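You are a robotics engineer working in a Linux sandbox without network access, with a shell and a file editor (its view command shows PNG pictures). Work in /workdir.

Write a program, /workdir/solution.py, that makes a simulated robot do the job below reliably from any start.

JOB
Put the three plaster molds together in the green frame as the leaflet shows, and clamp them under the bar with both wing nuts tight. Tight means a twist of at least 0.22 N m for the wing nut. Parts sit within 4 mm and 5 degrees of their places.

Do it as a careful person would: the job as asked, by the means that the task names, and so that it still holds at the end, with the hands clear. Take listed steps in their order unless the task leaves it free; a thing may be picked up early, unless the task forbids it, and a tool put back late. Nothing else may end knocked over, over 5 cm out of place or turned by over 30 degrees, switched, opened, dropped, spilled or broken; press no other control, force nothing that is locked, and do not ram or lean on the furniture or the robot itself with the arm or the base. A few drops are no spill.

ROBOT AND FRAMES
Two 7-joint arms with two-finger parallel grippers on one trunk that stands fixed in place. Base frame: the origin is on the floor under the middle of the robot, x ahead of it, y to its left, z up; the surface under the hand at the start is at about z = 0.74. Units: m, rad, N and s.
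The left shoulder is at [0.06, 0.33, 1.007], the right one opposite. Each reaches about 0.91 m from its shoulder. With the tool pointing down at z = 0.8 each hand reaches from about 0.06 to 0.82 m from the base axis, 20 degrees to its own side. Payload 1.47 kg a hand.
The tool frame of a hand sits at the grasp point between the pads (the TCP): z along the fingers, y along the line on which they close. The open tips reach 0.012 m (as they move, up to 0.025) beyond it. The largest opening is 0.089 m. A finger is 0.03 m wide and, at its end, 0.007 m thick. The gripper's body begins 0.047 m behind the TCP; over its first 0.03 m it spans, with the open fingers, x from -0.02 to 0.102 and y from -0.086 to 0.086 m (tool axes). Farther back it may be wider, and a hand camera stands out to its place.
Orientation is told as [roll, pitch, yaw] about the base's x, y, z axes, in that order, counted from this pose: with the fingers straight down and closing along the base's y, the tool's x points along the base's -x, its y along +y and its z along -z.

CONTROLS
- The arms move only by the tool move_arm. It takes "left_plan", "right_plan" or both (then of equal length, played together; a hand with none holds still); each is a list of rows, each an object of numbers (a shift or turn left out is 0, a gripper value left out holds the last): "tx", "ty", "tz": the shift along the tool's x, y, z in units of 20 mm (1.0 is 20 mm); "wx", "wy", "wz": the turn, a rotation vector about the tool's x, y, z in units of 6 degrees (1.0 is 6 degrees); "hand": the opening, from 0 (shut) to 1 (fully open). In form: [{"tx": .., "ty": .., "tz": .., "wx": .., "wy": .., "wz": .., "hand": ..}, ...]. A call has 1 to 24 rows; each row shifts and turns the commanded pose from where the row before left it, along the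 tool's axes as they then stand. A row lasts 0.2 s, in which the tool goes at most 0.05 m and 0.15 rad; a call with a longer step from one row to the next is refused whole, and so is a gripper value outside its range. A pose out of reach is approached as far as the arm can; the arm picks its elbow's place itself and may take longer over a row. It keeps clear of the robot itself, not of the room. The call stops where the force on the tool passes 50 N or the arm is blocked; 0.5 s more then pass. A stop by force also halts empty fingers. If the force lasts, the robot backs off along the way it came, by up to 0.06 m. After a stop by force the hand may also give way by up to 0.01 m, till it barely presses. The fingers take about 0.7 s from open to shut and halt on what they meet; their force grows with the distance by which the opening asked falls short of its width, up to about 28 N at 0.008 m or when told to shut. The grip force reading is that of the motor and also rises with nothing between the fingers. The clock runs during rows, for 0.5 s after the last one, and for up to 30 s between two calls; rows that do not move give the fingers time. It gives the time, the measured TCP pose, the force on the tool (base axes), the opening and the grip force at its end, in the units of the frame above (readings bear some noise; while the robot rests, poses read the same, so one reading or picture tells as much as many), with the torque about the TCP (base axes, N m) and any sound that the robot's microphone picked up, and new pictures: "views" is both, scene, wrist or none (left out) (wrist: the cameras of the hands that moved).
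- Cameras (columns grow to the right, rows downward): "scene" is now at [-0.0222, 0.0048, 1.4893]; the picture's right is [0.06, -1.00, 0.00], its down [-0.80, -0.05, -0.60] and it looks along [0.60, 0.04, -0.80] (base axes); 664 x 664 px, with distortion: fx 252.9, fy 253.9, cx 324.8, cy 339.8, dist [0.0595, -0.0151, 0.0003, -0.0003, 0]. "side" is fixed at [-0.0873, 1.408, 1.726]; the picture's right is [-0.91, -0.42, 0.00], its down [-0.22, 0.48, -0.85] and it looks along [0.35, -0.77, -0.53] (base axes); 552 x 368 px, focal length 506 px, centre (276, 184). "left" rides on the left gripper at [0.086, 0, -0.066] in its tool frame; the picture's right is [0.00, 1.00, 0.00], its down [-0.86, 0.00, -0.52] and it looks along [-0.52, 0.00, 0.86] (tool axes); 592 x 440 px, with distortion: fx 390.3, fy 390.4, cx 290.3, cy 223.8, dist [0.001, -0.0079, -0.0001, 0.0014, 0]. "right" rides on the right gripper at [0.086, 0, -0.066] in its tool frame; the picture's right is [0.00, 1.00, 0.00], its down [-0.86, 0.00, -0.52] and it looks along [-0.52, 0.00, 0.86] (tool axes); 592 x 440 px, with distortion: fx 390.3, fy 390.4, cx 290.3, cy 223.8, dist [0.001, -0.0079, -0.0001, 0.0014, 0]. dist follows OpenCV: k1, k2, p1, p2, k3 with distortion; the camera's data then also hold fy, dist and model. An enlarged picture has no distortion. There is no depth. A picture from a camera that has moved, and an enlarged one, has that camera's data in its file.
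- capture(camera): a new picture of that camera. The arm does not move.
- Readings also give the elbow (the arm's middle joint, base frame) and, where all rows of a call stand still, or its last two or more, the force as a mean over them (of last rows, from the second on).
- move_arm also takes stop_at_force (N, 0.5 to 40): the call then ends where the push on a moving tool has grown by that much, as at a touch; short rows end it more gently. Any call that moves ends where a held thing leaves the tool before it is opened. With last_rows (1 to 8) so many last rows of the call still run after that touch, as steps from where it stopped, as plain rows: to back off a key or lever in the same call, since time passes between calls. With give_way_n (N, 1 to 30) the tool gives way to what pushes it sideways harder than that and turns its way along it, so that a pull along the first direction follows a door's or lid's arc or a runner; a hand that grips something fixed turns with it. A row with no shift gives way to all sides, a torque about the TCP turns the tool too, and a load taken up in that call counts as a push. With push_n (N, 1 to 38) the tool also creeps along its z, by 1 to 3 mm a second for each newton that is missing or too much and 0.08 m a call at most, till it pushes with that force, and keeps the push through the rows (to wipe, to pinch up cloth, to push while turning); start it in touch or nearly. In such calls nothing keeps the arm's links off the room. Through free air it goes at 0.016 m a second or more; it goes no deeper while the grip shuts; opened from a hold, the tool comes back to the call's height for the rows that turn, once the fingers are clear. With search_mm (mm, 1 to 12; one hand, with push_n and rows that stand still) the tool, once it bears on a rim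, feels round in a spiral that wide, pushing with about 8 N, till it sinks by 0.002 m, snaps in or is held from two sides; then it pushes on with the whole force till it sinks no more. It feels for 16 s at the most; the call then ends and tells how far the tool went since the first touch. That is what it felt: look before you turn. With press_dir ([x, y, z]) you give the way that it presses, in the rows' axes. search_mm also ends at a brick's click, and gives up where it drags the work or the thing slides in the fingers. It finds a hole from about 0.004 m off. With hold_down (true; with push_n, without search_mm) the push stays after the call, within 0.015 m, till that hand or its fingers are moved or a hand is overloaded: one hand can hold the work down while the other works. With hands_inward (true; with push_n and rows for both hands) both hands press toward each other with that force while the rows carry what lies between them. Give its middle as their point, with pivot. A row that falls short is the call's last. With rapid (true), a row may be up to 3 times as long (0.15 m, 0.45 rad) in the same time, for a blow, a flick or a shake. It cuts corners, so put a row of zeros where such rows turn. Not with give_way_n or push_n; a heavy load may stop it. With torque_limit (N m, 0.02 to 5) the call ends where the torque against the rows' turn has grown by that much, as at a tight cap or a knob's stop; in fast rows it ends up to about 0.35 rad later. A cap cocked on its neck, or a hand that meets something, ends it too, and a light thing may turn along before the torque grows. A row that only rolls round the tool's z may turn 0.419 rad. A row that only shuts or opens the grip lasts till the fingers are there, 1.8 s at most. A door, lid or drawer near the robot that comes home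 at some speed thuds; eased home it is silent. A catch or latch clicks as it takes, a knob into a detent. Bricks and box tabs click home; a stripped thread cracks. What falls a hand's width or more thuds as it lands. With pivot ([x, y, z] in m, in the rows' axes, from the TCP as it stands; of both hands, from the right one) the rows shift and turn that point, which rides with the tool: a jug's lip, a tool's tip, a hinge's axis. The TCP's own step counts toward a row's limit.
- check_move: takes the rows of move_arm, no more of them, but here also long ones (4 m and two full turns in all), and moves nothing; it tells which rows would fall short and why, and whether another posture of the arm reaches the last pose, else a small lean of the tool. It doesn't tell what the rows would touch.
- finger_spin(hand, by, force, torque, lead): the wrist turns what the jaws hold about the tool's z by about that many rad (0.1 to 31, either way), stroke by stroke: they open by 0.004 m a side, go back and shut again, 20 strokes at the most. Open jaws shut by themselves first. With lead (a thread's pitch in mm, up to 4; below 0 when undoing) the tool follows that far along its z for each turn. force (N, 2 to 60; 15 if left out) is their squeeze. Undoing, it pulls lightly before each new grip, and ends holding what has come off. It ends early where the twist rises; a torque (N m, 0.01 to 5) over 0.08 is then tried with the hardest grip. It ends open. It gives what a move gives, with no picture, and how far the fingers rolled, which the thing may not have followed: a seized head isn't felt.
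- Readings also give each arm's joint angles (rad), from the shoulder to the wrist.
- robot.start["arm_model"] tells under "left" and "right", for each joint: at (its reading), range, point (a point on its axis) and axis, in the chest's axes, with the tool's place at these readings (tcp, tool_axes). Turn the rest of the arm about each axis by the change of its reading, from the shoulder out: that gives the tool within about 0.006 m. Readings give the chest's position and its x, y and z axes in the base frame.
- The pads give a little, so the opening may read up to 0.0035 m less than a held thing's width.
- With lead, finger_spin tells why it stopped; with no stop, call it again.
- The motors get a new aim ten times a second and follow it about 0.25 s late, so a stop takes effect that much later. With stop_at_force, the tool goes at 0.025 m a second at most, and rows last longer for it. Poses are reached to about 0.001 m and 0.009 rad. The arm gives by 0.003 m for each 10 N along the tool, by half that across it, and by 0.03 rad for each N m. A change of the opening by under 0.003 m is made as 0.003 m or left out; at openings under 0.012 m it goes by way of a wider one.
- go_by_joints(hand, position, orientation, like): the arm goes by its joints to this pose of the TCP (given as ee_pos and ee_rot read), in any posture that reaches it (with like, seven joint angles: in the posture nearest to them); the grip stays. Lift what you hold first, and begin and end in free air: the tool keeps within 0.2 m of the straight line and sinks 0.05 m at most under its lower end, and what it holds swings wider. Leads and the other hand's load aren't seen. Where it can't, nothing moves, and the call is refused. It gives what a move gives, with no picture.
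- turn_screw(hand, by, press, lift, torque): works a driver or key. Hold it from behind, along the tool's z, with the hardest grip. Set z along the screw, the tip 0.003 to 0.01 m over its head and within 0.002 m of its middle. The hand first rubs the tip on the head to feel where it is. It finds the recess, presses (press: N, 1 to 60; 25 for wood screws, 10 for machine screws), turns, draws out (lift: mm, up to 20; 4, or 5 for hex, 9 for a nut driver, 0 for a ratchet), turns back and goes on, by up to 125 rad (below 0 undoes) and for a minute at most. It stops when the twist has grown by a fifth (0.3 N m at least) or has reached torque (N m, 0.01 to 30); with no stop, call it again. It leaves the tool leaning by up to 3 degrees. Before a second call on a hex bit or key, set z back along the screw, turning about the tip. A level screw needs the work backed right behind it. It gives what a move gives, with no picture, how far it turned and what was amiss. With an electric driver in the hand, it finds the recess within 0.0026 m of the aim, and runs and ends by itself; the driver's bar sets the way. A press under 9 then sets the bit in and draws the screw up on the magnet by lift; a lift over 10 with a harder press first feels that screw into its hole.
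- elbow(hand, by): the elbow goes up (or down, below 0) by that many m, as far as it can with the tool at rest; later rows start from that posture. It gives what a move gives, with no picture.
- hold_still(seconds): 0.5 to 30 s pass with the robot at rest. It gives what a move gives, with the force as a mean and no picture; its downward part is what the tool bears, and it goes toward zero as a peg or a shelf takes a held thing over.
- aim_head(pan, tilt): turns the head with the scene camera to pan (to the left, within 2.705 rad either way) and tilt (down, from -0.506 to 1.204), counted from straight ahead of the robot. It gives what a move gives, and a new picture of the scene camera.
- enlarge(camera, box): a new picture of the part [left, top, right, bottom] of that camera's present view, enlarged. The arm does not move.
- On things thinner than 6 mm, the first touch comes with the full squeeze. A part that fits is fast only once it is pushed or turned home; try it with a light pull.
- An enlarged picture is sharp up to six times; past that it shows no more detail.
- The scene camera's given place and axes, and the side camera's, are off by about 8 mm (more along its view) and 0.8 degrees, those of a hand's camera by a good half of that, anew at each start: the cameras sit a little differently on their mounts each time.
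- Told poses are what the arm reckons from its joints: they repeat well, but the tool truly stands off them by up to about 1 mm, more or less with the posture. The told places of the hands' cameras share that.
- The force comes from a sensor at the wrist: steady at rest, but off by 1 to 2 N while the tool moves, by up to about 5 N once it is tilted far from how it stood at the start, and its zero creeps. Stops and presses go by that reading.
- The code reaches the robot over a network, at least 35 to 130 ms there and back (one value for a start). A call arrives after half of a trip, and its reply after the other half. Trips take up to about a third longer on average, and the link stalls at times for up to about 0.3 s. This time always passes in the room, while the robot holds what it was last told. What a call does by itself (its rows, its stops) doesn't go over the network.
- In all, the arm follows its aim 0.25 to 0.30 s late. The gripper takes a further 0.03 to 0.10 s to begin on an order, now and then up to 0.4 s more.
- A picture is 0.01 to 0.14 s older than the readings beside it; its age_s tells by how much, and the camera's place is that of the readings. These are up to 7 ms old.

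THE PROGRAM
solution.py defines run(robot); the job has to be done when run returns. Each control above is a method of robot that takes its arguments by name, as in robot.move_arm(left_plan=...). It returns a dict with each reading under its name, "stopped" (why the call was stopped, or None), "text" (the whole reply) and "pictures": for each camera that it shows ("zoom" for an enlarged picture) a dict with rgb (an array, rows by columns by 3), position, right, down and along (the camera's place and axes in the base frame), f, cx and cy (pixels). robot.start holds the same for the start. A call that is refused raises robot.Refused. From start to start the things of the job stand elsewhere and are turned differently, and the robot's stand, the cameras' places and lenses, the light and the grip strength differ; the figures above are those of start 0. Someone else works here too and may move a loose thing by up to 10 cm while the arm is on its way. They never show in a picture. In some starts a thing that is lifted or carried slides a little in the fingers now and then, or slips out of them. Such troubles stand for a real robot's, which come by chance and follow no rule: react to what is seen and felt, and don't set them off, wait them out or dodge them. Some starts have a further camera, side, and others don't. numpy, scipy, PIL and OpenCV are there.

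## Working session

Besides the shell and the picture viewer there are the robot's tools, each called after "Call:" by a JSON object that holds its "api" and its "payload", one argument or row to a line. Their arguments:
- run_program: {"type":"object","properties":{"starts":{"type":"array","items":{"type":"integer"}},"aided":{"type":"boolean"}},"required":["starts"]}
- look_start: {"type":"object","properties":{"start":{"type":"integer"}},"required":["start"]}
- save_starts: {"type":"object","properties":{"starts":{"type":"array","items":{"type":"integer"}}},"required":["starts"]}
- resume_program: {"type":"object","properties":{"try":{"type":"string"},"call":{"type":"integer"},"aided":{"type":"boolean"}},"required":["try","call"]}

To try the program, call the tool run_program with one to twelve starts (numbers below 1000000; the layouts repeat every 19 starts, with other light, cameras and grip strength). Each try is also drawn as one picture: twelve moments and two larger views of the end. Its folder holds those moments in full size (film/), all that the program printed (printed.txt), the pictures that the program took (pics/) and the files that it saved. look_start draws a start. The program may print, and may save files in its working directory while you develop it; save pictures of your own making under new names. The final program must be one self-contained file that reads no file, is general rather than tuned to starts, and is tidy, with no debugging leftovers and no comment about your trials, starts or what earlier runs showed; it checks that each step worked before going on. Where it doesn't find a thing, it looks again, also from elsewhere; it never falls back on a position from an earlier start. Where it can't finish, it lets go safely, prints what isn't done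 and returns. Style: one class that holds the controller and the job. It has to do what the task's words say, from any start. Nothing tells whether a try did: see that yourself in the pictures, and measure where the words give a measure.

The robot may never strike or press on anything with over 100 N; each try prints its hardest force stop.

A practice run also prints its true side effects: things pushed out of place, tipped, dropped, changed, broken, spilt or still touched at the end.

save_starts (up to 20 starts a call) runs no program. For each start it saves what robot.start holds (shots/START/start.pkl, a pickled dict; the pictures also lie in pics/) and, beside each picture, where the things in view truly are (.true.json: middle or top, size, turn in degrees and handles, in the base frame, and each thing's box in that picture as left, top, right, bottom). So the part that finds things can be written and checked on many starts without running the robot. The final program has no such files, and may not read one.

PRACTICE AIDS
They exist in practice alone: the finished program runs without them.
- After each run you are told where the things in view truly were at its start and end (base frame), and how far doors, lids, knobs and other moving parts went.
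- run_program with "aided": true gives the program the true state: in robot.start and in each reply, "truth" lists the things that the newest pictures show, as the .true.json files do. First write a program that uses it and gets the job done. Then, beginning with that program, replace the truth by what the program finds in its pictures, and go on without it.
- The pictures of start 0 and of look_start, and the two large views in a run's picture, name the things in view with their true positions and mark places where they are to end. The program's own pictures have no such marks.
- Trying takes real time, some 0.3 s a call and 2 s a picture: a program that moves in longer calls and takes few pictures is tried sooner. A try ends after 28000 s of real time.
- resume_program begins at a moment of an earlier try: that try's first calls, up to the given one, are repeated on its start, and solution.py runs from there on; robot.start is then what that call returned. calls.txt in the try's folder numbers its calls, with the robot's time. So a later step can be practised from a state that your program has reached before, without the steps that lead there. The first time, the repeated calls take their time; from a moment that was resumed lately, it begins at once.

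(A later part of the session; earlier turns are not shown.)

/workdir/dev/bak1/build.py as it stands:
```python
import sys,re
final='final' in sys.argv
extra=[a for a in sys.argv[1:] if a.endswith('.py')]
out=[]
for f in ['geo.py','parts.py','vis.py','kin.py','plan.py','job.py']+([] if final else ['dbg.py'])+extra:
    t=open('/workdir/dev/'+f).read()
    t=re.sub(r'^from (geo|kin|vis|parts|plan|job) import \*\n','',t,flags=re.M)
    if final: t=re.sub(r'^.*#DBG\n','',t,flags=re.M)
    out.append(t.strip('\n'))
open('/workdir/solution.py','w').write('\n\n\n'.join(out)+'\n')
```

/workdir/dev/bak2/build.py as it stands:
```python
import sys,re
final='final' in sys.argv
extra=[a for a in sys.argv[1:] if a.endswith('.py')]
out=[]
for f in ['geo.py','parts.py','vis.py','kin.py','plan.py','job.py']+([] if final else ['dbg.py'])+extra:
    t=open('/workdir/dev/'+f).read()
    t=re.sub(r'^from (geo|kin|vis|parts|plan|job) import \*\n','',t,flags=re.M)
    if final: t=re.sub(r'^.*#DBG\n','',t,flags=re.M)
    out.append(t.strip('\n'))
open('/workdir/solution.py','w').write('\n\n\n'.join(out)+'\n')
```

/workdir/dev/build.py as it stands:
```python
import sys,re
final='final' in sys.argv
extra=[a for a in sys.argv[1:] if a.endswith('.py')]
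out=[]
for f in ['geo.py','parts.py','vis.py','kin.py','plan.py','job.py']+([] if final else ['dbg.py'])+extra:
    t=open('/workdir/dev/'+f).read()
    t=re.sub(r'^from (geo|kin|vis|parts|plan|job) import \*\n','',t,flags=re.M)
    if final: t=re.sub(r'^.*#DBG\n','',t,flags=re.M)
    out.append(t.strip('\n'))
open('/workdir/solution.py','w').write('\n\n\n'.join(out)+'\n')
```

Call:
{"api": "resume_program", "payload": {
  "try": "053_start166",
  "call": 706
}}

```text
start 166: the program ran to its end; ended at 1636 s after 59 calls; force stops 0; side effects: none; picture: runs/054_start166/film.png
truly, at the start (base frame, m): mold foot middle [0.687, 0.377, 0.759], turned 155.0 degrees; mold half middle [0.624, 0.266, 0.785], turned 113.0 degrees; mold half middle [0.641, -0.166, 0.785], turned 86.0 degrees; mold collar middle [0.581, -0.272, 0.764], turned -180.0 degrees; mold foot middle [0.5, 0.385, 0.763], turned -90.0 degrees; mold half middle [0.499, 0.29, 0.785], turned -90.0 degrees; mold half middle [0.501, -0.19, 0.785], turned 90.0 degrees; mold collar middle [0.5, -0.285, 0.764], turned -90.0 degrees; mold foot middle [0.376, 0.432, 0.763], turned -91.0 degrees; mold half middle [0.386, 0.29, 0.785], turned 109.0 degrees; mold half middle [0.353, 0.078, 0.785], turned 20.0 degrees; mold collar middle [0.435, -0.372, 0.758], turned 73.0 degrees; clamp bar middle [0.44, 0.05, 0.761], turned -90.0 degrees; wing nut middle [0.342, 0.193, 0.759], turned 116.0 degrees; wing nut middle [0.439, -0.172, 0.759], turned -137.0 degrees; mold board middle [0.5, 0.05, 0.746], turned -90.0 degrees
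truly, at the end (base frame, m): mold foot middle [0.561, -0.038, 0.773], turned 90.0 degrees; mold half middle [0.582, -0.038, 0.812], turned -90.0 degrees; mold half middle [0.542, 0.05, 0.812], turned 90.0 degrees; mold collar middle [0.562, 0.05, 0.852], turned 90.0 degrees; mold foot middle [0.562, 0.05, 0.773], turned -90.0 degrees; mold half middle [0.581, 0.139, 0.812], turned -90.0 degrees; mold half middle [0.542, -0.038, 0.812], turned 90.0 degrees; mold collar middle [0.562, -0.038, 0.852], turned -90.0 degrees; mold foot middle [0.561, 0.139, 0.773], turned -90.0 degrees; mold half middle [0.542, 0.139, 0.812], turned 90.0 degrees; mold half middle [0.582, 0.05, 0.812], turned -90.0 degrees; mold collar middle [0.561, 0.138, 0.852], turned -90.0 degrees; clamp bar middle [0.562, 0.05, 0.873], turned -90.0 degrees; wing nut middle [0.561, 0.2, 0.894], turned -151.0 degrees; wing nut middle [0.561, -0.1, 0.894], turned 14.0 degrees
left torque per 1.5 deg [np.float64(0.51), np.float64(0.43), np.float64(0.5), np.float64(0.54), np.float64(0.61), np.float64(0.64), np.float64(0.55), np.float64(0.66), np.float64(0.69), np.float64(0.7), np.float64(0.74), np.float64(0.73), np.float64(0.74), np.float64(0.74)]
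right torque per 1.5 deg [np.float64(0.41), np.float64(0.5), np.float64(0.47), np.float64(0.51), np.float64(0.51), np.float64(0.51), np.float64(0.53), np.float64(0.52), np.float64(0.5), np.float64(0.53), np.float64(0.55), np.float64(0.59), np.float64(0.58), np.float64(0.59)]
```

```bash
cd /workdir/dev; python build.py final; cmp ../solution.py final_backup_6.py && echo "final build in place"
```

```text
final build in place
```

Call:
{"api": "run_program", "payload": {
  "starts": [178,179,180,181,182,183,184,185,186,187,188,189]
}}

```text
start 178: the program ran to its end; ended at 1717 s after 760 calls; force stops 0; side effects: none; picture: runs/055_start178/film.png
truly, at the start (base frame, m): mold foot middle [0.595, 0.277, 0.763], turned 22.0 degrees; mold half middle [0.549, 0.19, 0.785], turned -90.0 degrees; mold half middle [0.605, -0.283, 0.785], turned 16.0 degrees; mold collar middle [0.601, -0.426, 0.762], turned 166.0 degrees; mold foot middle [0.45, 0.285, 0.763], turned -90.0 degrees; mold half middle [0.449, 0.19, 0.785], turned -90.0 degrees; mold half middle [0.476, -0.296, 0.785], turned 52.0 degrees; mold collar middle [0.49, -0.457, 0.759], turned -88.0 degrees; mold foot middle [0.352, 0.35, 0.761], turned 173.0 degrees; mold half middle [0.311, 0.236, 0.785], turned -132.0 degrees; mold half middle [0.345, -0.269, 0.785], turned 12.0 degrees; mold collar middle [0.335, -0.385, 0.764], turned -90.0 degrees; clamp bar middle [0.39, -0.05, 0.761], turned -90.0 degrees; wing nut middle [0.327, -0.096, 0.759], turned 4.0 degrees; wing nut middle [0.335, -0.171, 0.759], turned 116.0 degrees; mold frame middle [0.51, -0.05, 0.821], turned -90.0 degrees
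truly, at the end (base frame, m): mold foot middle [0.512, -0.05, 0.773], turned -90.0 degrees; mold half middle [0.532, 0.038, 0.812], turned -90.0 degrees; mold half middle [0.532, -0.05, 0.812], turned -90.0 degrees; mold collar middle [0.513, -0.138, 0.852], turned 90.0 degrees; mold foot middle [0.512, 0.038, 0.773], turned -90.0 degrees; mold half middle [0.492, -0.05, 0.812], turned 90.0 degrees; mold half middle [0.532, -0.138, 0.812], turned -90.0 degrees; mold collar middle [0.512, -0.049, 0.852], turned -90.0 degrees; mold foot middle [0.512, -0.139, 0.773], turned 90.0 degrees; mold half middle [0.492, 0.038, 0.812], turned 90.0 degrees; mold half middle [0.493, -0.138, 0.812], turned 90.0 degrees; mold collar middle [0.512, 0.038, 0.852], turned 91.0 degrees; clamp bar middle [0.511, -0.05, 0.873], turned -90.0 degrees; wing nut middle [0.511, 0.1, 0.894], turned 27.0 degrees; wing nut middle [0.511, -0.2, 0.894], turned 32.0 degrees
A foot is left where the hand stands.
A collar slipped out of the fingers.
A nut slipped out of the fingers.
A nut slipped out of the fingers.
Things lie otherwise than was thought; planning anew.
The molds are together and clamped.

start 179: the program ran to its end; ended at 1633 s after 750 calls; force stops 0; side effects: none; picture: runs/055_start179/film.png
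truly, at the start (base frame, m): mold foot middle [0.682, 0.434, 0.758], turned -179.0 degrees; mold half middle [0.647, 0.315, 0.785], turned -146.0 degrees; mold half middle [0.625, -0.127, 0.785], turned -79.0 degrees; mold collar middle [0.614, -0.312, 0.759], turned -91.0 degrees; mold foot middle [0.5, 0.435, 0.763], turned -90.0 degrees; mold half middle [0.517, 0.321, 0.785], turned -148.0 degrees; mold half middle [0.342, -0.098, 0.785], turned -92.0 degrees; mold collar middle [0.516, -0.299, 0.761], turned 91.0 degrees; mold foot middle [0.366, 0.5, 0.761], turned 165.0 degrees; mold half middle [0.384, 0.393, 0.785], turned 93.0 degrees; mold half middle [0.411, -0.122, 0.785], turned -129.0 degrees; mold collar middle [0.385, -0.235, 0.764], turned -90.0 degrees; clamp bar middle [0.44, 0.1, 0.761], turned -90.0 degrees; wing nut middle [0.334, 0.098, 0.757], turned -172.0 degrees; wing nut middle [0.351, 0.263, 0.759], turned 120.0 degrees; mold board middle [0.5, 0.1, 0.746], turned -90.0 degrees
truly, at the end (base frame, m): mold foot middle [0.561, 0.012, 0.773], turned 90.0 degrees; mold half middle [0.581, 0.189, 0.812], turned -90.0 degrees; mold half middle [0.541, 0.013, 0.812], turned 90.0 degrees; mold collar middle [0.563, 0.102, 0.852], turned 90.0 degrees; mold foot middle [0.562, 0.101, 0.773], turned -90.0 degrees; mold half middle [0.543, 0.101, 0.812], turned 90.0 degrees; mold half middle [0.581, 0.012, 0.812], turned -90.0 degrees; mold collar middle [0.561, 0.188, 0.852], turned -90.0 degrees; mold foot middle [0.562, 0.189, 0.773], turned 90.0 degrees; mold half middle [0.541, 0.189, 0.812], turned 90.0 degrees; mold half middle [0.582, 0.101, 0.812], turned -90.0 degrees; mold collar middle [0.562, 0.013, 0.852], turned -90.0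 degrees; clamp bar middle [0.562, 0.102, 0.873], turned -90.0 degrees; wing nut middle [0.561, 0.251, 0.894], turned 43.0 degrees; wing nut middle [0.561, -0.049, 0.894], turned -133.0 degrees
A foot slipped out of the fingers.
A half isn't seen where it was; looking for it.
The molds are together and clamped.

start 180: the program ran to its end; ended at 1400 s after 678 calls; force stops 0; side effects: none; picture: runs/055_start180/film.png
truly, at the start (base frame, m): mold foot middle [0.622, 0.39, 0.762], turned 139.0 degrees; mold half middle [0.584, 0.276, 0.785], turned -111.0 degrees; mold half middle [0.551, -0.19, 0.785], turned 90.0 degrees; mold collar middle [0.598, -0.367, 0.759], turned -178.0 degrees; mold foot middle [0.45, 0.385, 0.763], turned -90.0 degrees; mold half middle [0.421, 0.264, 0.785], turned -88.0 degrees; mold half middle [0.316, -0.108, 0.785], turned -41.0 degrees; mold collar middle [0.505, -0.381, 0.752], turned -77.0 degrees; mold foot middle [0.338, 0.434, 0.763], turned -83.0 degrees; mold half middle [0.349, 0.29, 0.785], turned -90.0 degrees; mold half middle [0.351, -0.19, 0.785], turned 90.0 degrees; mold collar middle [0.387, -0.255, 0.764], turned 89.0 degrees; clamp bar middle [0.39, 0.05, 0.761], turned -90.0 degrees; wing nut middle [0.319, 0.201, 0.759], turned -17.0 degrees; wing nut middle [0.279, 0.065, 0.751], turned 129.0 degrees; mold frame middle [0.51, 0.05, 0.821], turned -90.0 degrees
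truly, at the end (base frame, m): mold foot middle [0.511, -0.036, 0.773], turned 90.0 degrees; mold half middle [0.531, 0.051, 0.812], turned -90.0 degrees; mold half middle [0.492, -0.036, 0.812], turned 90.0 degrees; mold collar middle [0.512, 0.051, 0.852], turned 90.0 degrees; mold foot middle [0.511, 0.051, 0.773], turned -90.0 degrees; mold half middle [0.53, 0.139, 0.812], turned -90.0 degrees; mold half middle [0.531, -0.036, 0.812], turned -90.0 degrees; mold collar middle [0.51, 0.139, 0.852], turned -90.0 degrees; mold foot middle [0.51, 0.139, 0.773], turned -90.0 degrees; mold half middle [0.49, 0.139, 0.812], turned 90.0 degrees; mold half middle [0.492, 0.051, 0.812], turned 90.0 degrees; mold collar middle [0.511, -0.037, 0.852], turned 90.0 degrees; clamp bar middle [0.51, 0.052, 0.873], turned -90.0 degrees; wing nut middle [0.51, -0.099, 0.894], turned -140.0 degrees; wing nut middle [0.51, 0.201, 0.894], turned -136.0 degrees
A foot wasn't gripped; trying anew.
The molds are together and clamped.

start 181: the program ran to its end; ended at 1426 s after 676 calls; force stops 0; side effects: none; picture: runs/055_start181/film.png
truly, at the start (base frame, m): mold foot middle [0.679, 0.306, 0.76], turned -98.0 degrees; mold half middle [0.586, 0.175, 0.785], turned 37.0 degrees; mold half middle [0.582, -0.279, 0.785], turned -149.0 degrees; mold collar middle [0.615, -0.385, 0.764], turned -90.0 degrees; mold foot middle [0.441, 0.31, 0.763], turned 52.0 degrees; mold half middle [0.483, 0.178, 0.785], turned -64.0 degrees; mold half middle [0.465, -0.285, 0.785], turned 30.0 degrees; mold collar middle [0.39, -0.485, 0.758], turned 9.0 degrees; mold foot middle [0.348, 0.318, 0.763], turned 172.0 degrees; mold half middle [0.377, 0.215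, 0.785], turned -167.0 degrees; mold half middle [0.353, -0.26, 0.785], turned -35.0 degrees; mold collar middle [0.624, -0.482, 0.758], turned 18.0 degrees; clamp bar middle [0.44, -0.05, 0.761], turned -90.0 degrees; wing nut middle [0.364, 0.116, 0.759], turned 132.0 degrees; wing nut middle [0.342, -0.163, 0.757], turned -179.0 degrees; mold frame middle [0.56, -0.05, 0.821], turned -90.0 degrees
truly, at the end (base frame, m): mold foot middle [0.562, -0.138, 0.773], turned -90.0 degrees; mold half middle [0.542, 0.038, 0.812], turned 90.0 degrees; mold half middle [0.582, -0.139, 0.812], turned -90.0 degrees; mold collar middle [0.563, -0.138, 0.852], turned -90.0 degrees; mold foot middle [0.561, -0.05, 0.773], turned 90.0 degrees; mold half middle [0.582, 0.038, 0.812], turned -90.0 degrees; mold half middle [0.582, -0.05, 0.812], turned -90.0 degrees; mold collar middle [0.562, 0.038, 0.852], turned -90.0 degrees; mold foot middle [0.561, 0.038, 0.773], turned 90.0 degrees; mold half middle [0.542, -0.05, 0.812], turned 90.0 degrees; mold half middle [0.542, -0.138, 0.812], turned 90.0 degrees; mold collar middle [0.563, -0.05, 0.852], turned 90.0 degrees; clamp bar middle [0.561, -0.049, 0.873], turned -90.0 degrees; wing nut middle [0.561, 0.1, 0.894], turned -142.0 degrees; wing nut middle [0.561, -0.2, 0.894], turned 18.0 degrees
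A half isn't seen where it was; looking for it.
The molds are together and clamped.

start 182: the program ran to its end; ended at 1504 s after 696 calls; force stops 0; side effects: none; picture: runs/055_start182/film.png
truly, at the start (base frame, m): mold foot middle [0.515, 0.335, 0.763], turned -90.0 degrees; mold half middle [0.543, 0.219, 0.785], turned 142.0 degrees; mold half middle [0.551, -0.223, 0.785], turned 67.0 degrees; mold collar middle [0.538, -0.337, 0.764], turned 0.0 degrees; mold foot middle [0.4, 0.335, 0.763], turned -90.0 degrees; mold half middle [0.393, 0.242, 0.785], turned -154.0 degrees; mold half middle [0.433, -0.231, 0.785], turned -175.0 degrees; mold collar middle [0.385, -0.352, 0.764], turned 1.0 degrees; mold foot middle [0.266, 0.295, 0.763], turned -173.0 degrees; mold half middle [0.268, 0.193, 0.785], turned 71.0 degrees; mold half middle [0.3, -0.23, 0.785], turned 168.0 degrees; mold collar middle [0.303, -0.383, 0.764], turned 6.0 degrees; clamp bar middle [0.34, 0.0, 0.761], turned -90.0 degrees; wing nut middle [0.254, 0.075, 0.759], turned 43.0 degrees; wing nut middle [0.268, -0.088, 0.759], turned -136.0 degrees; mold frame middle [0.46, 0.0, 0.821], turned -90.0 degrees
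truly, at the end (base frame, m): mold foot middle [0.46, 0.0, 0.773], turned -90.0 degrees; mold half middle [0.48, -0.088, 0.812], turned -90.0 degrees; mold half middle [0.44, -0.087, 0.812], turned 90.0 degrees; mold collar middle [0.46, -0.088, 0.852], turned -91.0 degrees; mold foot middle [0.46, 0.088, 0.773], turned -90.0 degrees; mold half middle [0.441, 0.088, 0.812], turned 90.0 degrees; mold half middle [0.48, 0.0, 0.812], turned -90.0 degrees; mold collar middle [0.461, 0.0, 0.852], turned -90.0 degrees; mold foot middle [0.459, -0.087, 0.773], turned 90.0 degrees; mold half middle [0.481, 0.088, 0.812], turned -90.0 degrees; mold half middle [0.441, 0.001, 0.812], turned 90.0 degrees; mold collar middle [0.461, 0.088, 0.852], turned -90.0 degrees; clamp bar middle [0.46, 0.001, 0.873], turned -90.0 degrees; wing nut middle [0.458, -0.149, 0.894], turned -144.0 degrees; wing nut middle [0.46, 0.151, 0.894], turned 36.0 degrees
A nut didn't go to its place, and was put aside.
A nut didn't go to its place, and was put aside.
The molds are together and clamped.

start 183: the program ran to its end; ended at 1315 s after 664 calls; force stops 0; side effects: none; picture: runs/055_start183/film.png
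truly, at the start (base frame, m): mold foot middle [0.582, 0.311, 0.76], turned 27.0 degrees; mold half middle [0.5, 0.185, 0.785], turned -37.0 degrees; mold half middle [0.523, -0.29, 0.785], turned 125.0 degrees; mold collar middle [0.531, -0.394, 0.764], turned 51.0 degrees; mold foot middle [0.479, 0.281, 0.763], turned 17.0 degrees; mold half middle [0.406, 0.173, 0.785], turned -176.0 degrees; mold half middle [0.424, -0.272, 0.785], turned 62.0 degrees; mold collar middle [0.4, -0.385, 0.764], turned -90.0 degrees; mold foot middle [0.255, 0.324, 0.763], turned -175.0 degrees; mold half middle [0.248, -0.016, 0.785], turned -141.0 degrees; mold half middle [0.241, -0.384, 0.785], turned -94.0 degrees; mold collar middle [0.352, -0.48, 0.758], turned -1.0 degrees; clamp bar middle [0.34, -0.05, 0.761], turned -90.0 degrees; wing nut middle [0.253, 0.105, 0.759], turned 17.0 degrees; wing nut middle [0.276, -0.263, 0.759], turned 35.0 degrees; mold frame middle [0.46, -0.05, 0.821], turned -90.0 degrees
truly, at the end (base frame, m): mold foot middle [0.461, -0.137, 0.773], turned 90.0 degrees; mold half middle [0.482, 0.039, 0.812], turned -90.0 degrees; mold half middle [0.442, -0.05, 0.812], turned 90.0 degrees; mold collar middle [0.463, -0.136, 0.852], turned 90.0 degrees; mold foot middle [0.462, -0.049, 0.773], turned 90.0 degrees; mold half middle [0.482, -0.05, 0.812], turned -90.0 degrees; mold half middle [0.442, -0.137, 0.812], turned 90.0 degrees; mold collar middle [0.463, -0.05, 0.852], turned -90.0 degrees; mold foot middle [0.462, 0.039, 0.773], turned -90.0 degrees; mold half middle [0.482, -0.137, 0.812], turned -90.0 degrees; mold half middle [0.442, 0.039, 0.812], turned 90.0 degrees; mold collar middle [0.463, 0.039, 0.852], turned -90.0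 degrees; clamp bar middle [0.462, -0.05, 0.873], turned -90.0 degrees; wing nut middle [0.461, 0.101, 0.894], turned -67.0 degrees; wing nut middle [0.461, -0.199, 0.894], turned -161.0 degrees
The molds are together and clamped.

start 184: the program ran to its end; ended at 1593 s after 742 calls; force stops 0; side effects: none; picture: runs/055_start184/film.png
truly, at the start (base frame, m): mold foot middle [0.63, 0.321, 0.76], turned -148.0 degrees; mold half middle [0.593, 0.196, 0.785], turned -70.0 degrees; mold half middle [0.513, -0.288, 0.785], turned 76.0 degrees; mold collar middle [0.562, -0.419, 0.764], turned 79.0 degrees; mold foot middle [0.45, 0.285, 0.763], turned -90.0 degrees; mold half middle [0.449, 0.19, 0.785], turned -90.0 degrees; mold half middle [0.437, -0.292, 0.785], turned 147.0 degrees; mold collar middle [0.449, -0.418, 0.764], turned 128.0 degrees; mold foot middle [0.31, 0.3, 0.763], turned 154.0 degrees; mold half middle [0.315, 0.185, 0.785], turned -63.0 degrees; mold half middle [0.299, -0.305, 0.785], turned 26.0 degrees; mold collar middle [0.352, -0.445, 0.763], turned 1.0 degrees; clamp bar middle [0.39, -0.05, 0.761], turned -90.0 degrees; wing nut middle [0.292, -0.021, 0.759], turned 41.0 degrees; wing nut middle [0.328, -0.111, 0.759], turned -5.0 degrees; mold frame middle [0.51, -0.05, 0.821], turned -90.0 degrees
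truly, at the end (base frame, m): mold foot middle [0.512, -0.138, 0.773], turned -90.0 degrees; mold half middle [0.531, 0.038, 0.812], turned -90.0 degrees; mold half middle [0.493, -0.05, 0.812], turned 90.0 degrees; mold collar middle [0.513, -0.138, 0.852], turned 90.0 degrees; mold foot middle [0.512, -0.05, 0.773], turned -90.0 degrees; mold half middle [0.532, -0.05, 0.812], turned -90.0 degrees; mold half middle [0.533, -0.138, 0.812], turned -90.0 degrees; mold collar middle [0.513, -0.05, 0.852], turned 91.0 degrees; mold foot middle [0.511, 0.038, 0.773], turned 90.0 degrees; mold half middle [0.491, 0.038, 0.812], turned 90.0 degrees; mold half middle [0.493, -0.138, 0.812], turned 90.0 degrees; mold collar middle [0.511, 0.038, 0.852], turned 90.0 degrees; clamp bar middle [0.512, -0.05, 0.873], turned -90.0 degrees; wing nut middle [0.512, -0.2, 0.894], turned -156.0 degrees; wing nut middle [0.511, 0.1, 0.894], turned 32.0 degrees
A nut slipped out of the fingers.
The molds are together and clamped.

start 185: the program ran to its end; ended at 1317 s after 636 calls; force stops 0; side effects: none; picture: runs/055_start185/film.png
truly, at the start (base frame, m): mold foot middle [0.687, 0.377, 0.759], turned 155.0 degrees; mold half middle [0.624, 0.266, 0.785], turned 113.0 degrees; mold half middle [0.641, -0.166, 0.785], turned 86.0 degrees; mold collar middle [0.581, -0.272, 0.764], turned -180.0 degrees; mold foot middle [0.5, 0.385, 0.763], turned -90.0 degrees; mold half middle [0.499, 0.29, 0.785], turned -90.0 degrees; mold half middle [0.501, -0.19, 0.785], turned 90.0 degrees; mold collar middle [0.5, -0.285, 0.764], turned -90.0 degrees; mold foot middle [0.376, 0.432, 0.763], turned -91.0 degrees; mold half middle [0.386, 0.29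, 0.785], turned 109.0 degrees; mold half middle [0.353, 0.078, 0.785], turned 20.0 degrees; mold collar middle [0.435, -0.372, 0.758], turned 73.0 degrees; clamp bar middle [0.44, 0.05, 0.761], turned -90.0 degrees; wing nut middle [0.342, 0.193, 0.759], turned 116.0 degrees; wing nut middle [0.439, -0.172, 0.759], turned -137.0 degrees; mold board middle [0.5, 0.05, 0.746], turned -90.0 degrees
truly, at the end (base frame, m): mold foot middle [0.561, -0.038, 0.773], turned 90.0 degrees; mold half middle [0.581, -0.038, 0.812], turned -90.0 degrees; mold half middle [0.541, 0.05, 0.812], turned 90.0 degrees; mold collar middle [0.562, 0.05, 0.852], turned -90.0 degrees; mold foot middle [0.561, 0.05, 0.773], turned -90.0 degrees; mold half middle [0.581, 0.137, 0.812], turned -90.0 degrees; mold half middle [0.541, -0.037, 0.812], turned 90.0 degrees; mold collar middle [0.561, -0.037, 0.852], turned -90.0 degrees; mold foot middle [0.561, 0.137, 0.773], turned -90.0 degrees; mold half middle [0.541, 0.137, 0.812], turned 90.0 degrees; mold half middle [0.581, 0.05, 0.812], turned -90.0 degrees; mold collar middle [0.561, 0.137, 0.852], turned -90.0 degrees; clamp bar middle [0.561, 0.05, 0.873], turned -90.0 degrees; wing nut middle [0.56, -0.1, 0.894], turned -103.0 degrees; wing nut middle [0.56, 0.2, 0.894], turned -135.0 degrees
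The molds are together and clamped.

start 186: the program ran to its end; ended at 1510 s after 689 calls; force stops 0; side effects: none; picture: runs/055_start186/film.png
truly, at the start (base frame, m): mold foot middle [0.515, 0.385, 0.763], turned -90.0 degrees; mold half middle [0.498, 0.278, 0.785], turned -48.0 degrees; mold half middle [0.53, -0.188, 0.785], turned 69.0 degrees; mold collar middle [0.513, -0.3, 0.764], turned -102.0 degrees; mold foot middle [0.4, 0.385, 0.763], turned -90.0 degrees; mold half middle [0.394, 0.274, 0.785], turned -70.0 degrees; mold half middle [0.422, -0.172, 0.785], turned 169.0 degrees; mold collar middle [0.396, -0.362, 0.76], turned -33.0 degrees; mold foot middle [0.26, 0.453, 0.76], turned 68.0 degrees; mold half middle [0.29, 0.336, 0.785], turned -10.0 degrees; mold half middle [0.26, -0.125, 0.785], turned -93.0 degrees; mold collar middle [0.291, -0.382, 0.758], turned 3.0 degrees; clamp bar middle [0.34, 0.05, 0.761], turned -90.0 degrees; wing nut middle [0.272, 0.02, 0.759], turned 80.0 degrees; wing nut middle [0.259, -0.273, 0.759], turned 103.0 degrees; mold frame middle [0.46, 0.05, 0.821], turned -90.0 degrees
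truly, at the end (base frame, m): mold foot middle [0.46, 0.05, 0.773], turned -90.0 degrees; mold half middle [0.481, 0.138, 0.812], turned -90.0 degrees; mold half middle [0.479, 0.05, 0.812], turned -90.0 degrees; mold collar middle [0.46, -0.037, 0.852], turned -90.0 degrees; mold foot middle [0.46, 0.138, 0.773], turned -90.0 degrees; mold half middle [0.44, 0.05, 0.812], turned 90.0 degrees; mold half middle [0.48, -0.037, 0.812], turned -90.0 degrees; mold collar middle [0.459, 0.05, 0.852], turned 90.0 degrees; mold foot middle [0.46, -0.037, 0.773], turned 90.0 degrees; mold half middle [0.441, 0.138, 0.812], turned 90.0 degrees; mold half middle [0.44, -0.037, 0.812], turned 90.0 degrees; mold collar middle [0.461, 0.138, 0.852], turned -90.0 degrees; clamp bar middle [0.459, 0.05, 0.873], turned 90.0 degrees; wing nut middle [0.46, 0.201, 0.894], turned -18.0 degrees; wing nut middle [0.459, -0.099, 0.894], turned -76.0 degrees
A collar slipped out of the fingers.
A bar slipped out of the fingers.
The molds are together and clamped.

start 187: the program ran to its end; ended at 2128 s after 987 calls; force stops 0; side effects: none; picture: runs/055_start187/film.png
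truly, at the start (base frame, m): mold foot middle [0.565, 0.335, 0.763], turned -90.0 degrees; mold half middle [0.688, 0.28, 0.762], turned -69.0 degrees; mold half middle [0.515, -0.214, 0.785], turned -11.0 degrees; mold collar middle [0.548, -0.371, 0.764], turned 156.0 degrees; mold foot middle [0.45, 0.335, 0.763], turned -90.0 degrees; mold half middle [0.479, 0.219, 0.785], turned 88.0 degrees; mold half middle [0.451, -0.24, 0.785], turned 90.0 degrees; mold collar middle [0.395, -0.428, 0.759], turned 133.0 degrees; mold foot middle [0.335, 0.38, 0.763], turned 0.0 degrees; mold half middle [0.356, 0.239, 0.785], turned 63.0 degrees; mold half middle [0.299, -0.131, 0.785], turned 19.0 degrees; mold collar middle [0.335, -0.335, 0.764], turned -90.0 degrees; clamp bar middle [0.39, 0.0, 0.761], turned -90.0 degrees; wing nut middle [0.331, 0.147, 0.759], turned -22.0 degrees; wing nut middle [0.305, -0.002, 0.759], turned 131.0 degrees; mold frame middle [0.51, 0.0, 0.821], turned -90.0 degrees
truly, at the end (base frame, m): mold foot middle [0.509, -0.087, 0.773], turned 90.0 degrees; mold half middle [0.489, -0.087, 0.812], turned 90.0 degrees; mold half middle [0.53, 0.0, 0.812], turned -90.0 degrees; mold collar middle [0.51, -0.088, 0.852], turned -90.0 degrees; mold foot middle [0.51, 0.0, 0.773], turned 90.0 degrees; mold half middle [0.529, -0.087, 0.812], turned -90.0 degrees; mold half middle [0.531, 0.088, 0.812], turned -90.0 degrees; mold collar middle [0.511, 0.001, 0.852], turned -90.0 degrees; mold foot middle [0.51, 0.088, 0.773], turned 90.0 degrees; mold half middle [0.49, 0.001, 0.812], turned 90.0 degrees; mold half middle [0.491, 0.088, 0.812], turned 90.0 degrees; mold collar middle [0.511, 0.088, 0.852], turned -90.0 degrees; clamp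 bar middle [0.509, 0.001, 0.873], turned -90.0 degrees; wing nut middle [0.508, -0.149, 0.894], turned -151.0 degrees; wing nut middle [0.51, 0.151, 0.894], turned -144.0 degrees
A foot slipped out of the fingers.
A foot slipped out of the fingers.
A foot didn't go to its place, and was put aside.
A half didn't go to its place, and was put aside.
A collar slipped out of the fingers.
A nut slipped out of the fingers.
A nut is left where the hand stands.
A nut didn't go to its place, and was put aside.
A nut slipped out of the fingers.
The molds are together and clamped.

start 188: the program ran to its end; ended at 1252 s after 603 calls; force stops 0; side effects: none; picture: runs/055_start188/film.png
truly, at the start (base frame, m): mold foot middle [0.565, 0.335, 0.763], turned -90.0 degrees; mold half middle [0.549, 0.24, 0.785], turned -90.0 degrees; mold half middle [0.589, -0.212, 0.785], turned 28.0 degrees; mold collar middle [0.348, -0.307, 0.764], turned 98.0 degrees; mold foot middle [0.45, 0.335, 0.763], turned -90.0 degrees; mold half middle [0.382, 0.258, 0.785], turned -75.0 degrees; mold half middle [0.451, -0.24, 0.785], turned 90.0 degrees; mold collar middle [0.45, -0.335, 0.764], turned -90.0 degrees; mold foot middle [0.332, 0.366, 0.763], turned 95.0 degrees; mold half middle [0.295, 0.229, 0.785], turned 171.0 degrees; mold half middle [0.277, -0.442, 0.761], turned -25.0 degrees; mold collar middle [0.436, -0.425, 0.758], turned -75.0 degrees; clamp bar middle [0.39, 0.0, 0.761], turned -90.0 degrees; wing nut middle [0.32, 0.11, 0.763], turned -90.0 degrees; wing nut middle [0.36, -0.227, 0.759], turned -59.0 degrees; mold frame middle [0.51, 0.0, 0.821], turned -90.0 degrees
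truly, at the end (base frame, m): mold foot middle [0.512, 0.0, 0.773], turned -90.0 degrees; mold half middle [0.533, 0.088, 0.812], turned -90.0 degrees; mold half middle [0.533, -0.001, 0.812], turned -90.0 degrees; mold collar middle [0.513, 0.088, 0.852], turned -90.0 degrees; mold foot middle [0.512, 0.088, 0.773], turned -90.0 degrees; mold half middle [0.532, -0.089, 0.812], turned -90.0 degrees; mold half middle [0.492, -0.089, 0.812], turned 90.0 degrees; mold collar middle [0.512, -0.089, 0.852], turned -90.0 degrees; mold foot middle [0.511, -0.088, 0.773], turned -90.0 degrees; mold half middle [0.493, 0.088, 0.812], turned 90.0 degrees; mold half middle [0.493, 0.0, 0.812], turned 90.0 degrees; mold collar middle [0.513, -0.001, 0.852], turned 90.0 degrees; clamp bar middle [0.512, 0.0, 0.873], turned -90.0 degrees; wing nut middle [0.511, -0.15, 0.894], turned -110.0 degrees; wing nut middle [0.512, 0.15, 0.894], turned -151.0 degrees
The molds are together and clamped.

start 189: the program ran to its end; ended at 1348 s after 643 calls; force stops 0; side effects: none; picture: runs/055_start189/film.png
truly, at the start (base frame, m): mold foot middle [0.679, 0.332, 0.76], turned -89.0 degrees; mold half middle [0.697, 0.26, 0.773], turned -6.0 degrees; mold half middle [0.717, -0.264, 0.773], turned 102.0 degrees; mold collar middle [0.391, -0.433, 0.752], turned 91.0 degrees; mold foot middle [0.5, 0.335, 0.763], turned -90.0 degrees; mold half middle [0.472, 0.246, 0.785], turned -89.0 degrees; mold half middle [0.369, -0.19, 0.785], turned 120.0 degrees; mold collar middle [0.403, -0.288, 0.764], turned 91.0 degrees; mold foot middle [0.362, 0.366, 0.763], turned 0.0 degrees; mold half middle [0.351, 0.248, 0.785], turned -176.0 degrees;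 mold half middle [0.366, -0.106, 0.785], turned 61.0 degrees; mold collar middle [0.632, -0.302, 0.764], turned -166.0 degrees; clamp bar middle [0.44, 0.0, 0.761], turned -90.0 degrees; wing nut middle [0.361, 0.133, 0.759], turned -10.0 degrees; wing nut middle [0.348, 0.037, 0.759], turned -23.0 degrees; mold board middle [0.5, 0.0, 0.746], turned -90.0 degrees
truly, at the end (base frame, m): mold foot middle [0.561, -0.088, 0.773], turned -90.0 degrees; mold half middle [0.541, 0.001, 0.812], turned 90.0 degrees; mold half middle [0.542, -0.088, 0.812], turned 90.0 degrees; mold collar middle [0.559, 0.088, 0.852], turned -90.0 degrees; mold foot middle [0.561, 0.0, 0.773], turned -90.0 degrees; mold half middle [0.58, 0.088, 0.812], turned -90.0 degrees; mold half middle [0.581, -0.088, 0.812], turned -90.0 degrees; mold collar middle [0.562, 0.001, 0.852], turned 90.0 degrees; mold foot middle [0.56, 0.088, 0.773], turned -90.0 degrees; mold half middle [0.54, 0.088, 0.812], turned 90.0 degrees; mold half middle [0.581, 0.0, 0.812], turned -90.0 degrees; mold collar middle [0.562, -0.088, 0.852], turned 90.0 degrees; clamp bar middle [0.56, 0.001, 0.873], turned -90.0 degrees; wing nut middle [0.56, 0.15, 0.894], turned -142.0 degrees; wing nut middle [0.56, -0.15, 0.894], turned 73.0 degrees
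The molds are together and clamped.
```

```bash
cd /workdir; cmp solution.py dev/final_backup_6.py && cmp solution.py runs/055_start189/solution.py && cmp solution.py runs/053_start166/solution.py && echo "solution.py = tested build"; grep -n "LOG\|DBG\|SAVE(\|open(\|truth\|pickle" solution.py; grep -n "^class \|^def run\|^import\|^from" solution.py; echo; cat runs/053_start*/printed.txt runs/055_start*/printed.txt | sort | uniq -c | sort -rn; for p in "slipped" "wasn't gripped" "put aside\|left where" "isn't seen"; do echo "$p: $(cat runs/053_start*/printed.txt runs/055_start*/printed.txt | grep -c "$p") in $(grep -l "$p" runs/053_start*/printed.txt runs/055_start*/printed.txt | wc -l) tries"; done; grep -n -i "start [0-9]\|trial\|earlier run" solution.py
```

```text
solution.py = tested build
6:from functools import lru_cache
7:from itertools import product
8:from types import SimpleNamespace as Record
10:import cv2
11:import numpy as np
12:from numpy.lib.stride_tricks import sliding_window_view
13:from scipy.spatial import ConvexHull
14:from scipy.spatial.transform import Rotation
1521:class MoldAssembly:
2272:def run(robot):

     24 The molds are together and clamped.
      7 A nut slipped out of the fingers.
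      5 A foot slipped out of the fingers.
      4 A half isn't seen where it was; looking for it.
      4 A collar slipped out of the fingers.
      3 A nut didn't go to its place, and was put aside.
      3 A half wasn't gripped; trying anew.
      2 A half slipped out of the fingers.
      2 A foot wasn't gripped; trying anew.
      1 Things lie otherwise than was thought; planning anew.
      1 A nut is left where the hand stands.
      1 A half didn't go to its place, and was put aside.
      1 A foot is left where the hand stands.
      1 A foot didn't go to its place, and was put aside.
      1 A bar slipped out of the fingers.
slipped: 19 in 11 tries
wasn't gripped: 5 in 5 tries
put aside\|left where: 7 in 3 tries
isn't seen: 4 in 3 tries
638:    trials = [thing(kind, set_on(body, rotation, *spot[:2], floors[0])) for rotation in rotations]
639:    scores, centre = np.zeros((len(trials), len(shifts))), trials[0].pose[:3, 3]
646:        for k, trial in enumerate(trials):
647:            _, pixels, normals, _ = edges_in(view, trial, scene)
652:    return [shift(*shifts[scores[k].argmax()]) @ trials[k].pose for k in np.argsort(-scores.max(1), kind="stable")]
693:    trials = [thing("bar", bar.pose @ shift(x)) for x in np.arange(-0.13, 0.131, 0.002)]
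694:    for trial in trials:
695:        trial.rating = rate(views, trial, scene)
696:    other = refined(views, "bar", max(trials, key=merit).pose, scene)
```

View /workdir/runs/055_start187/film.png

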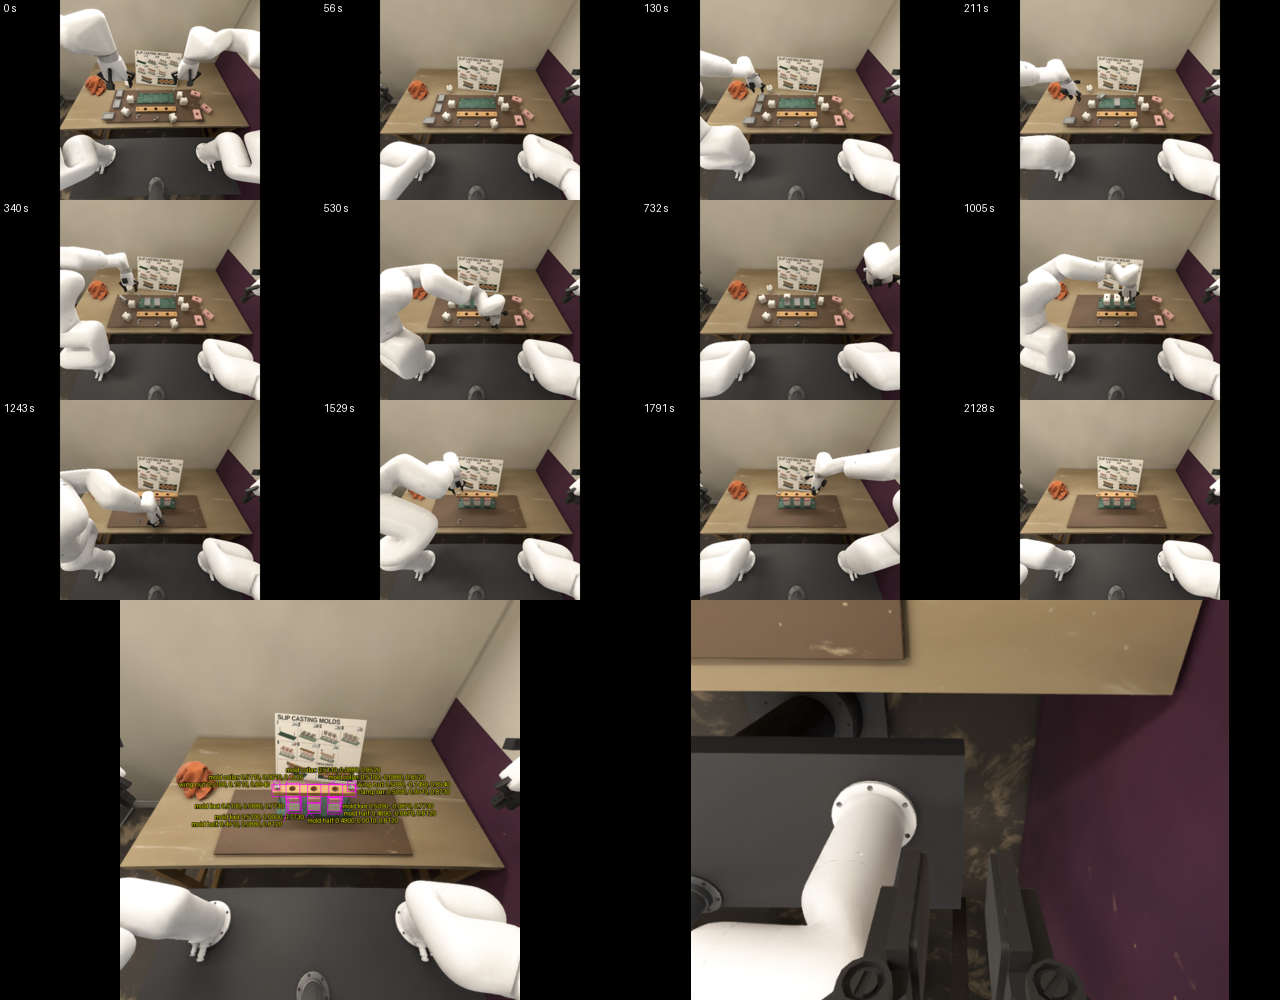

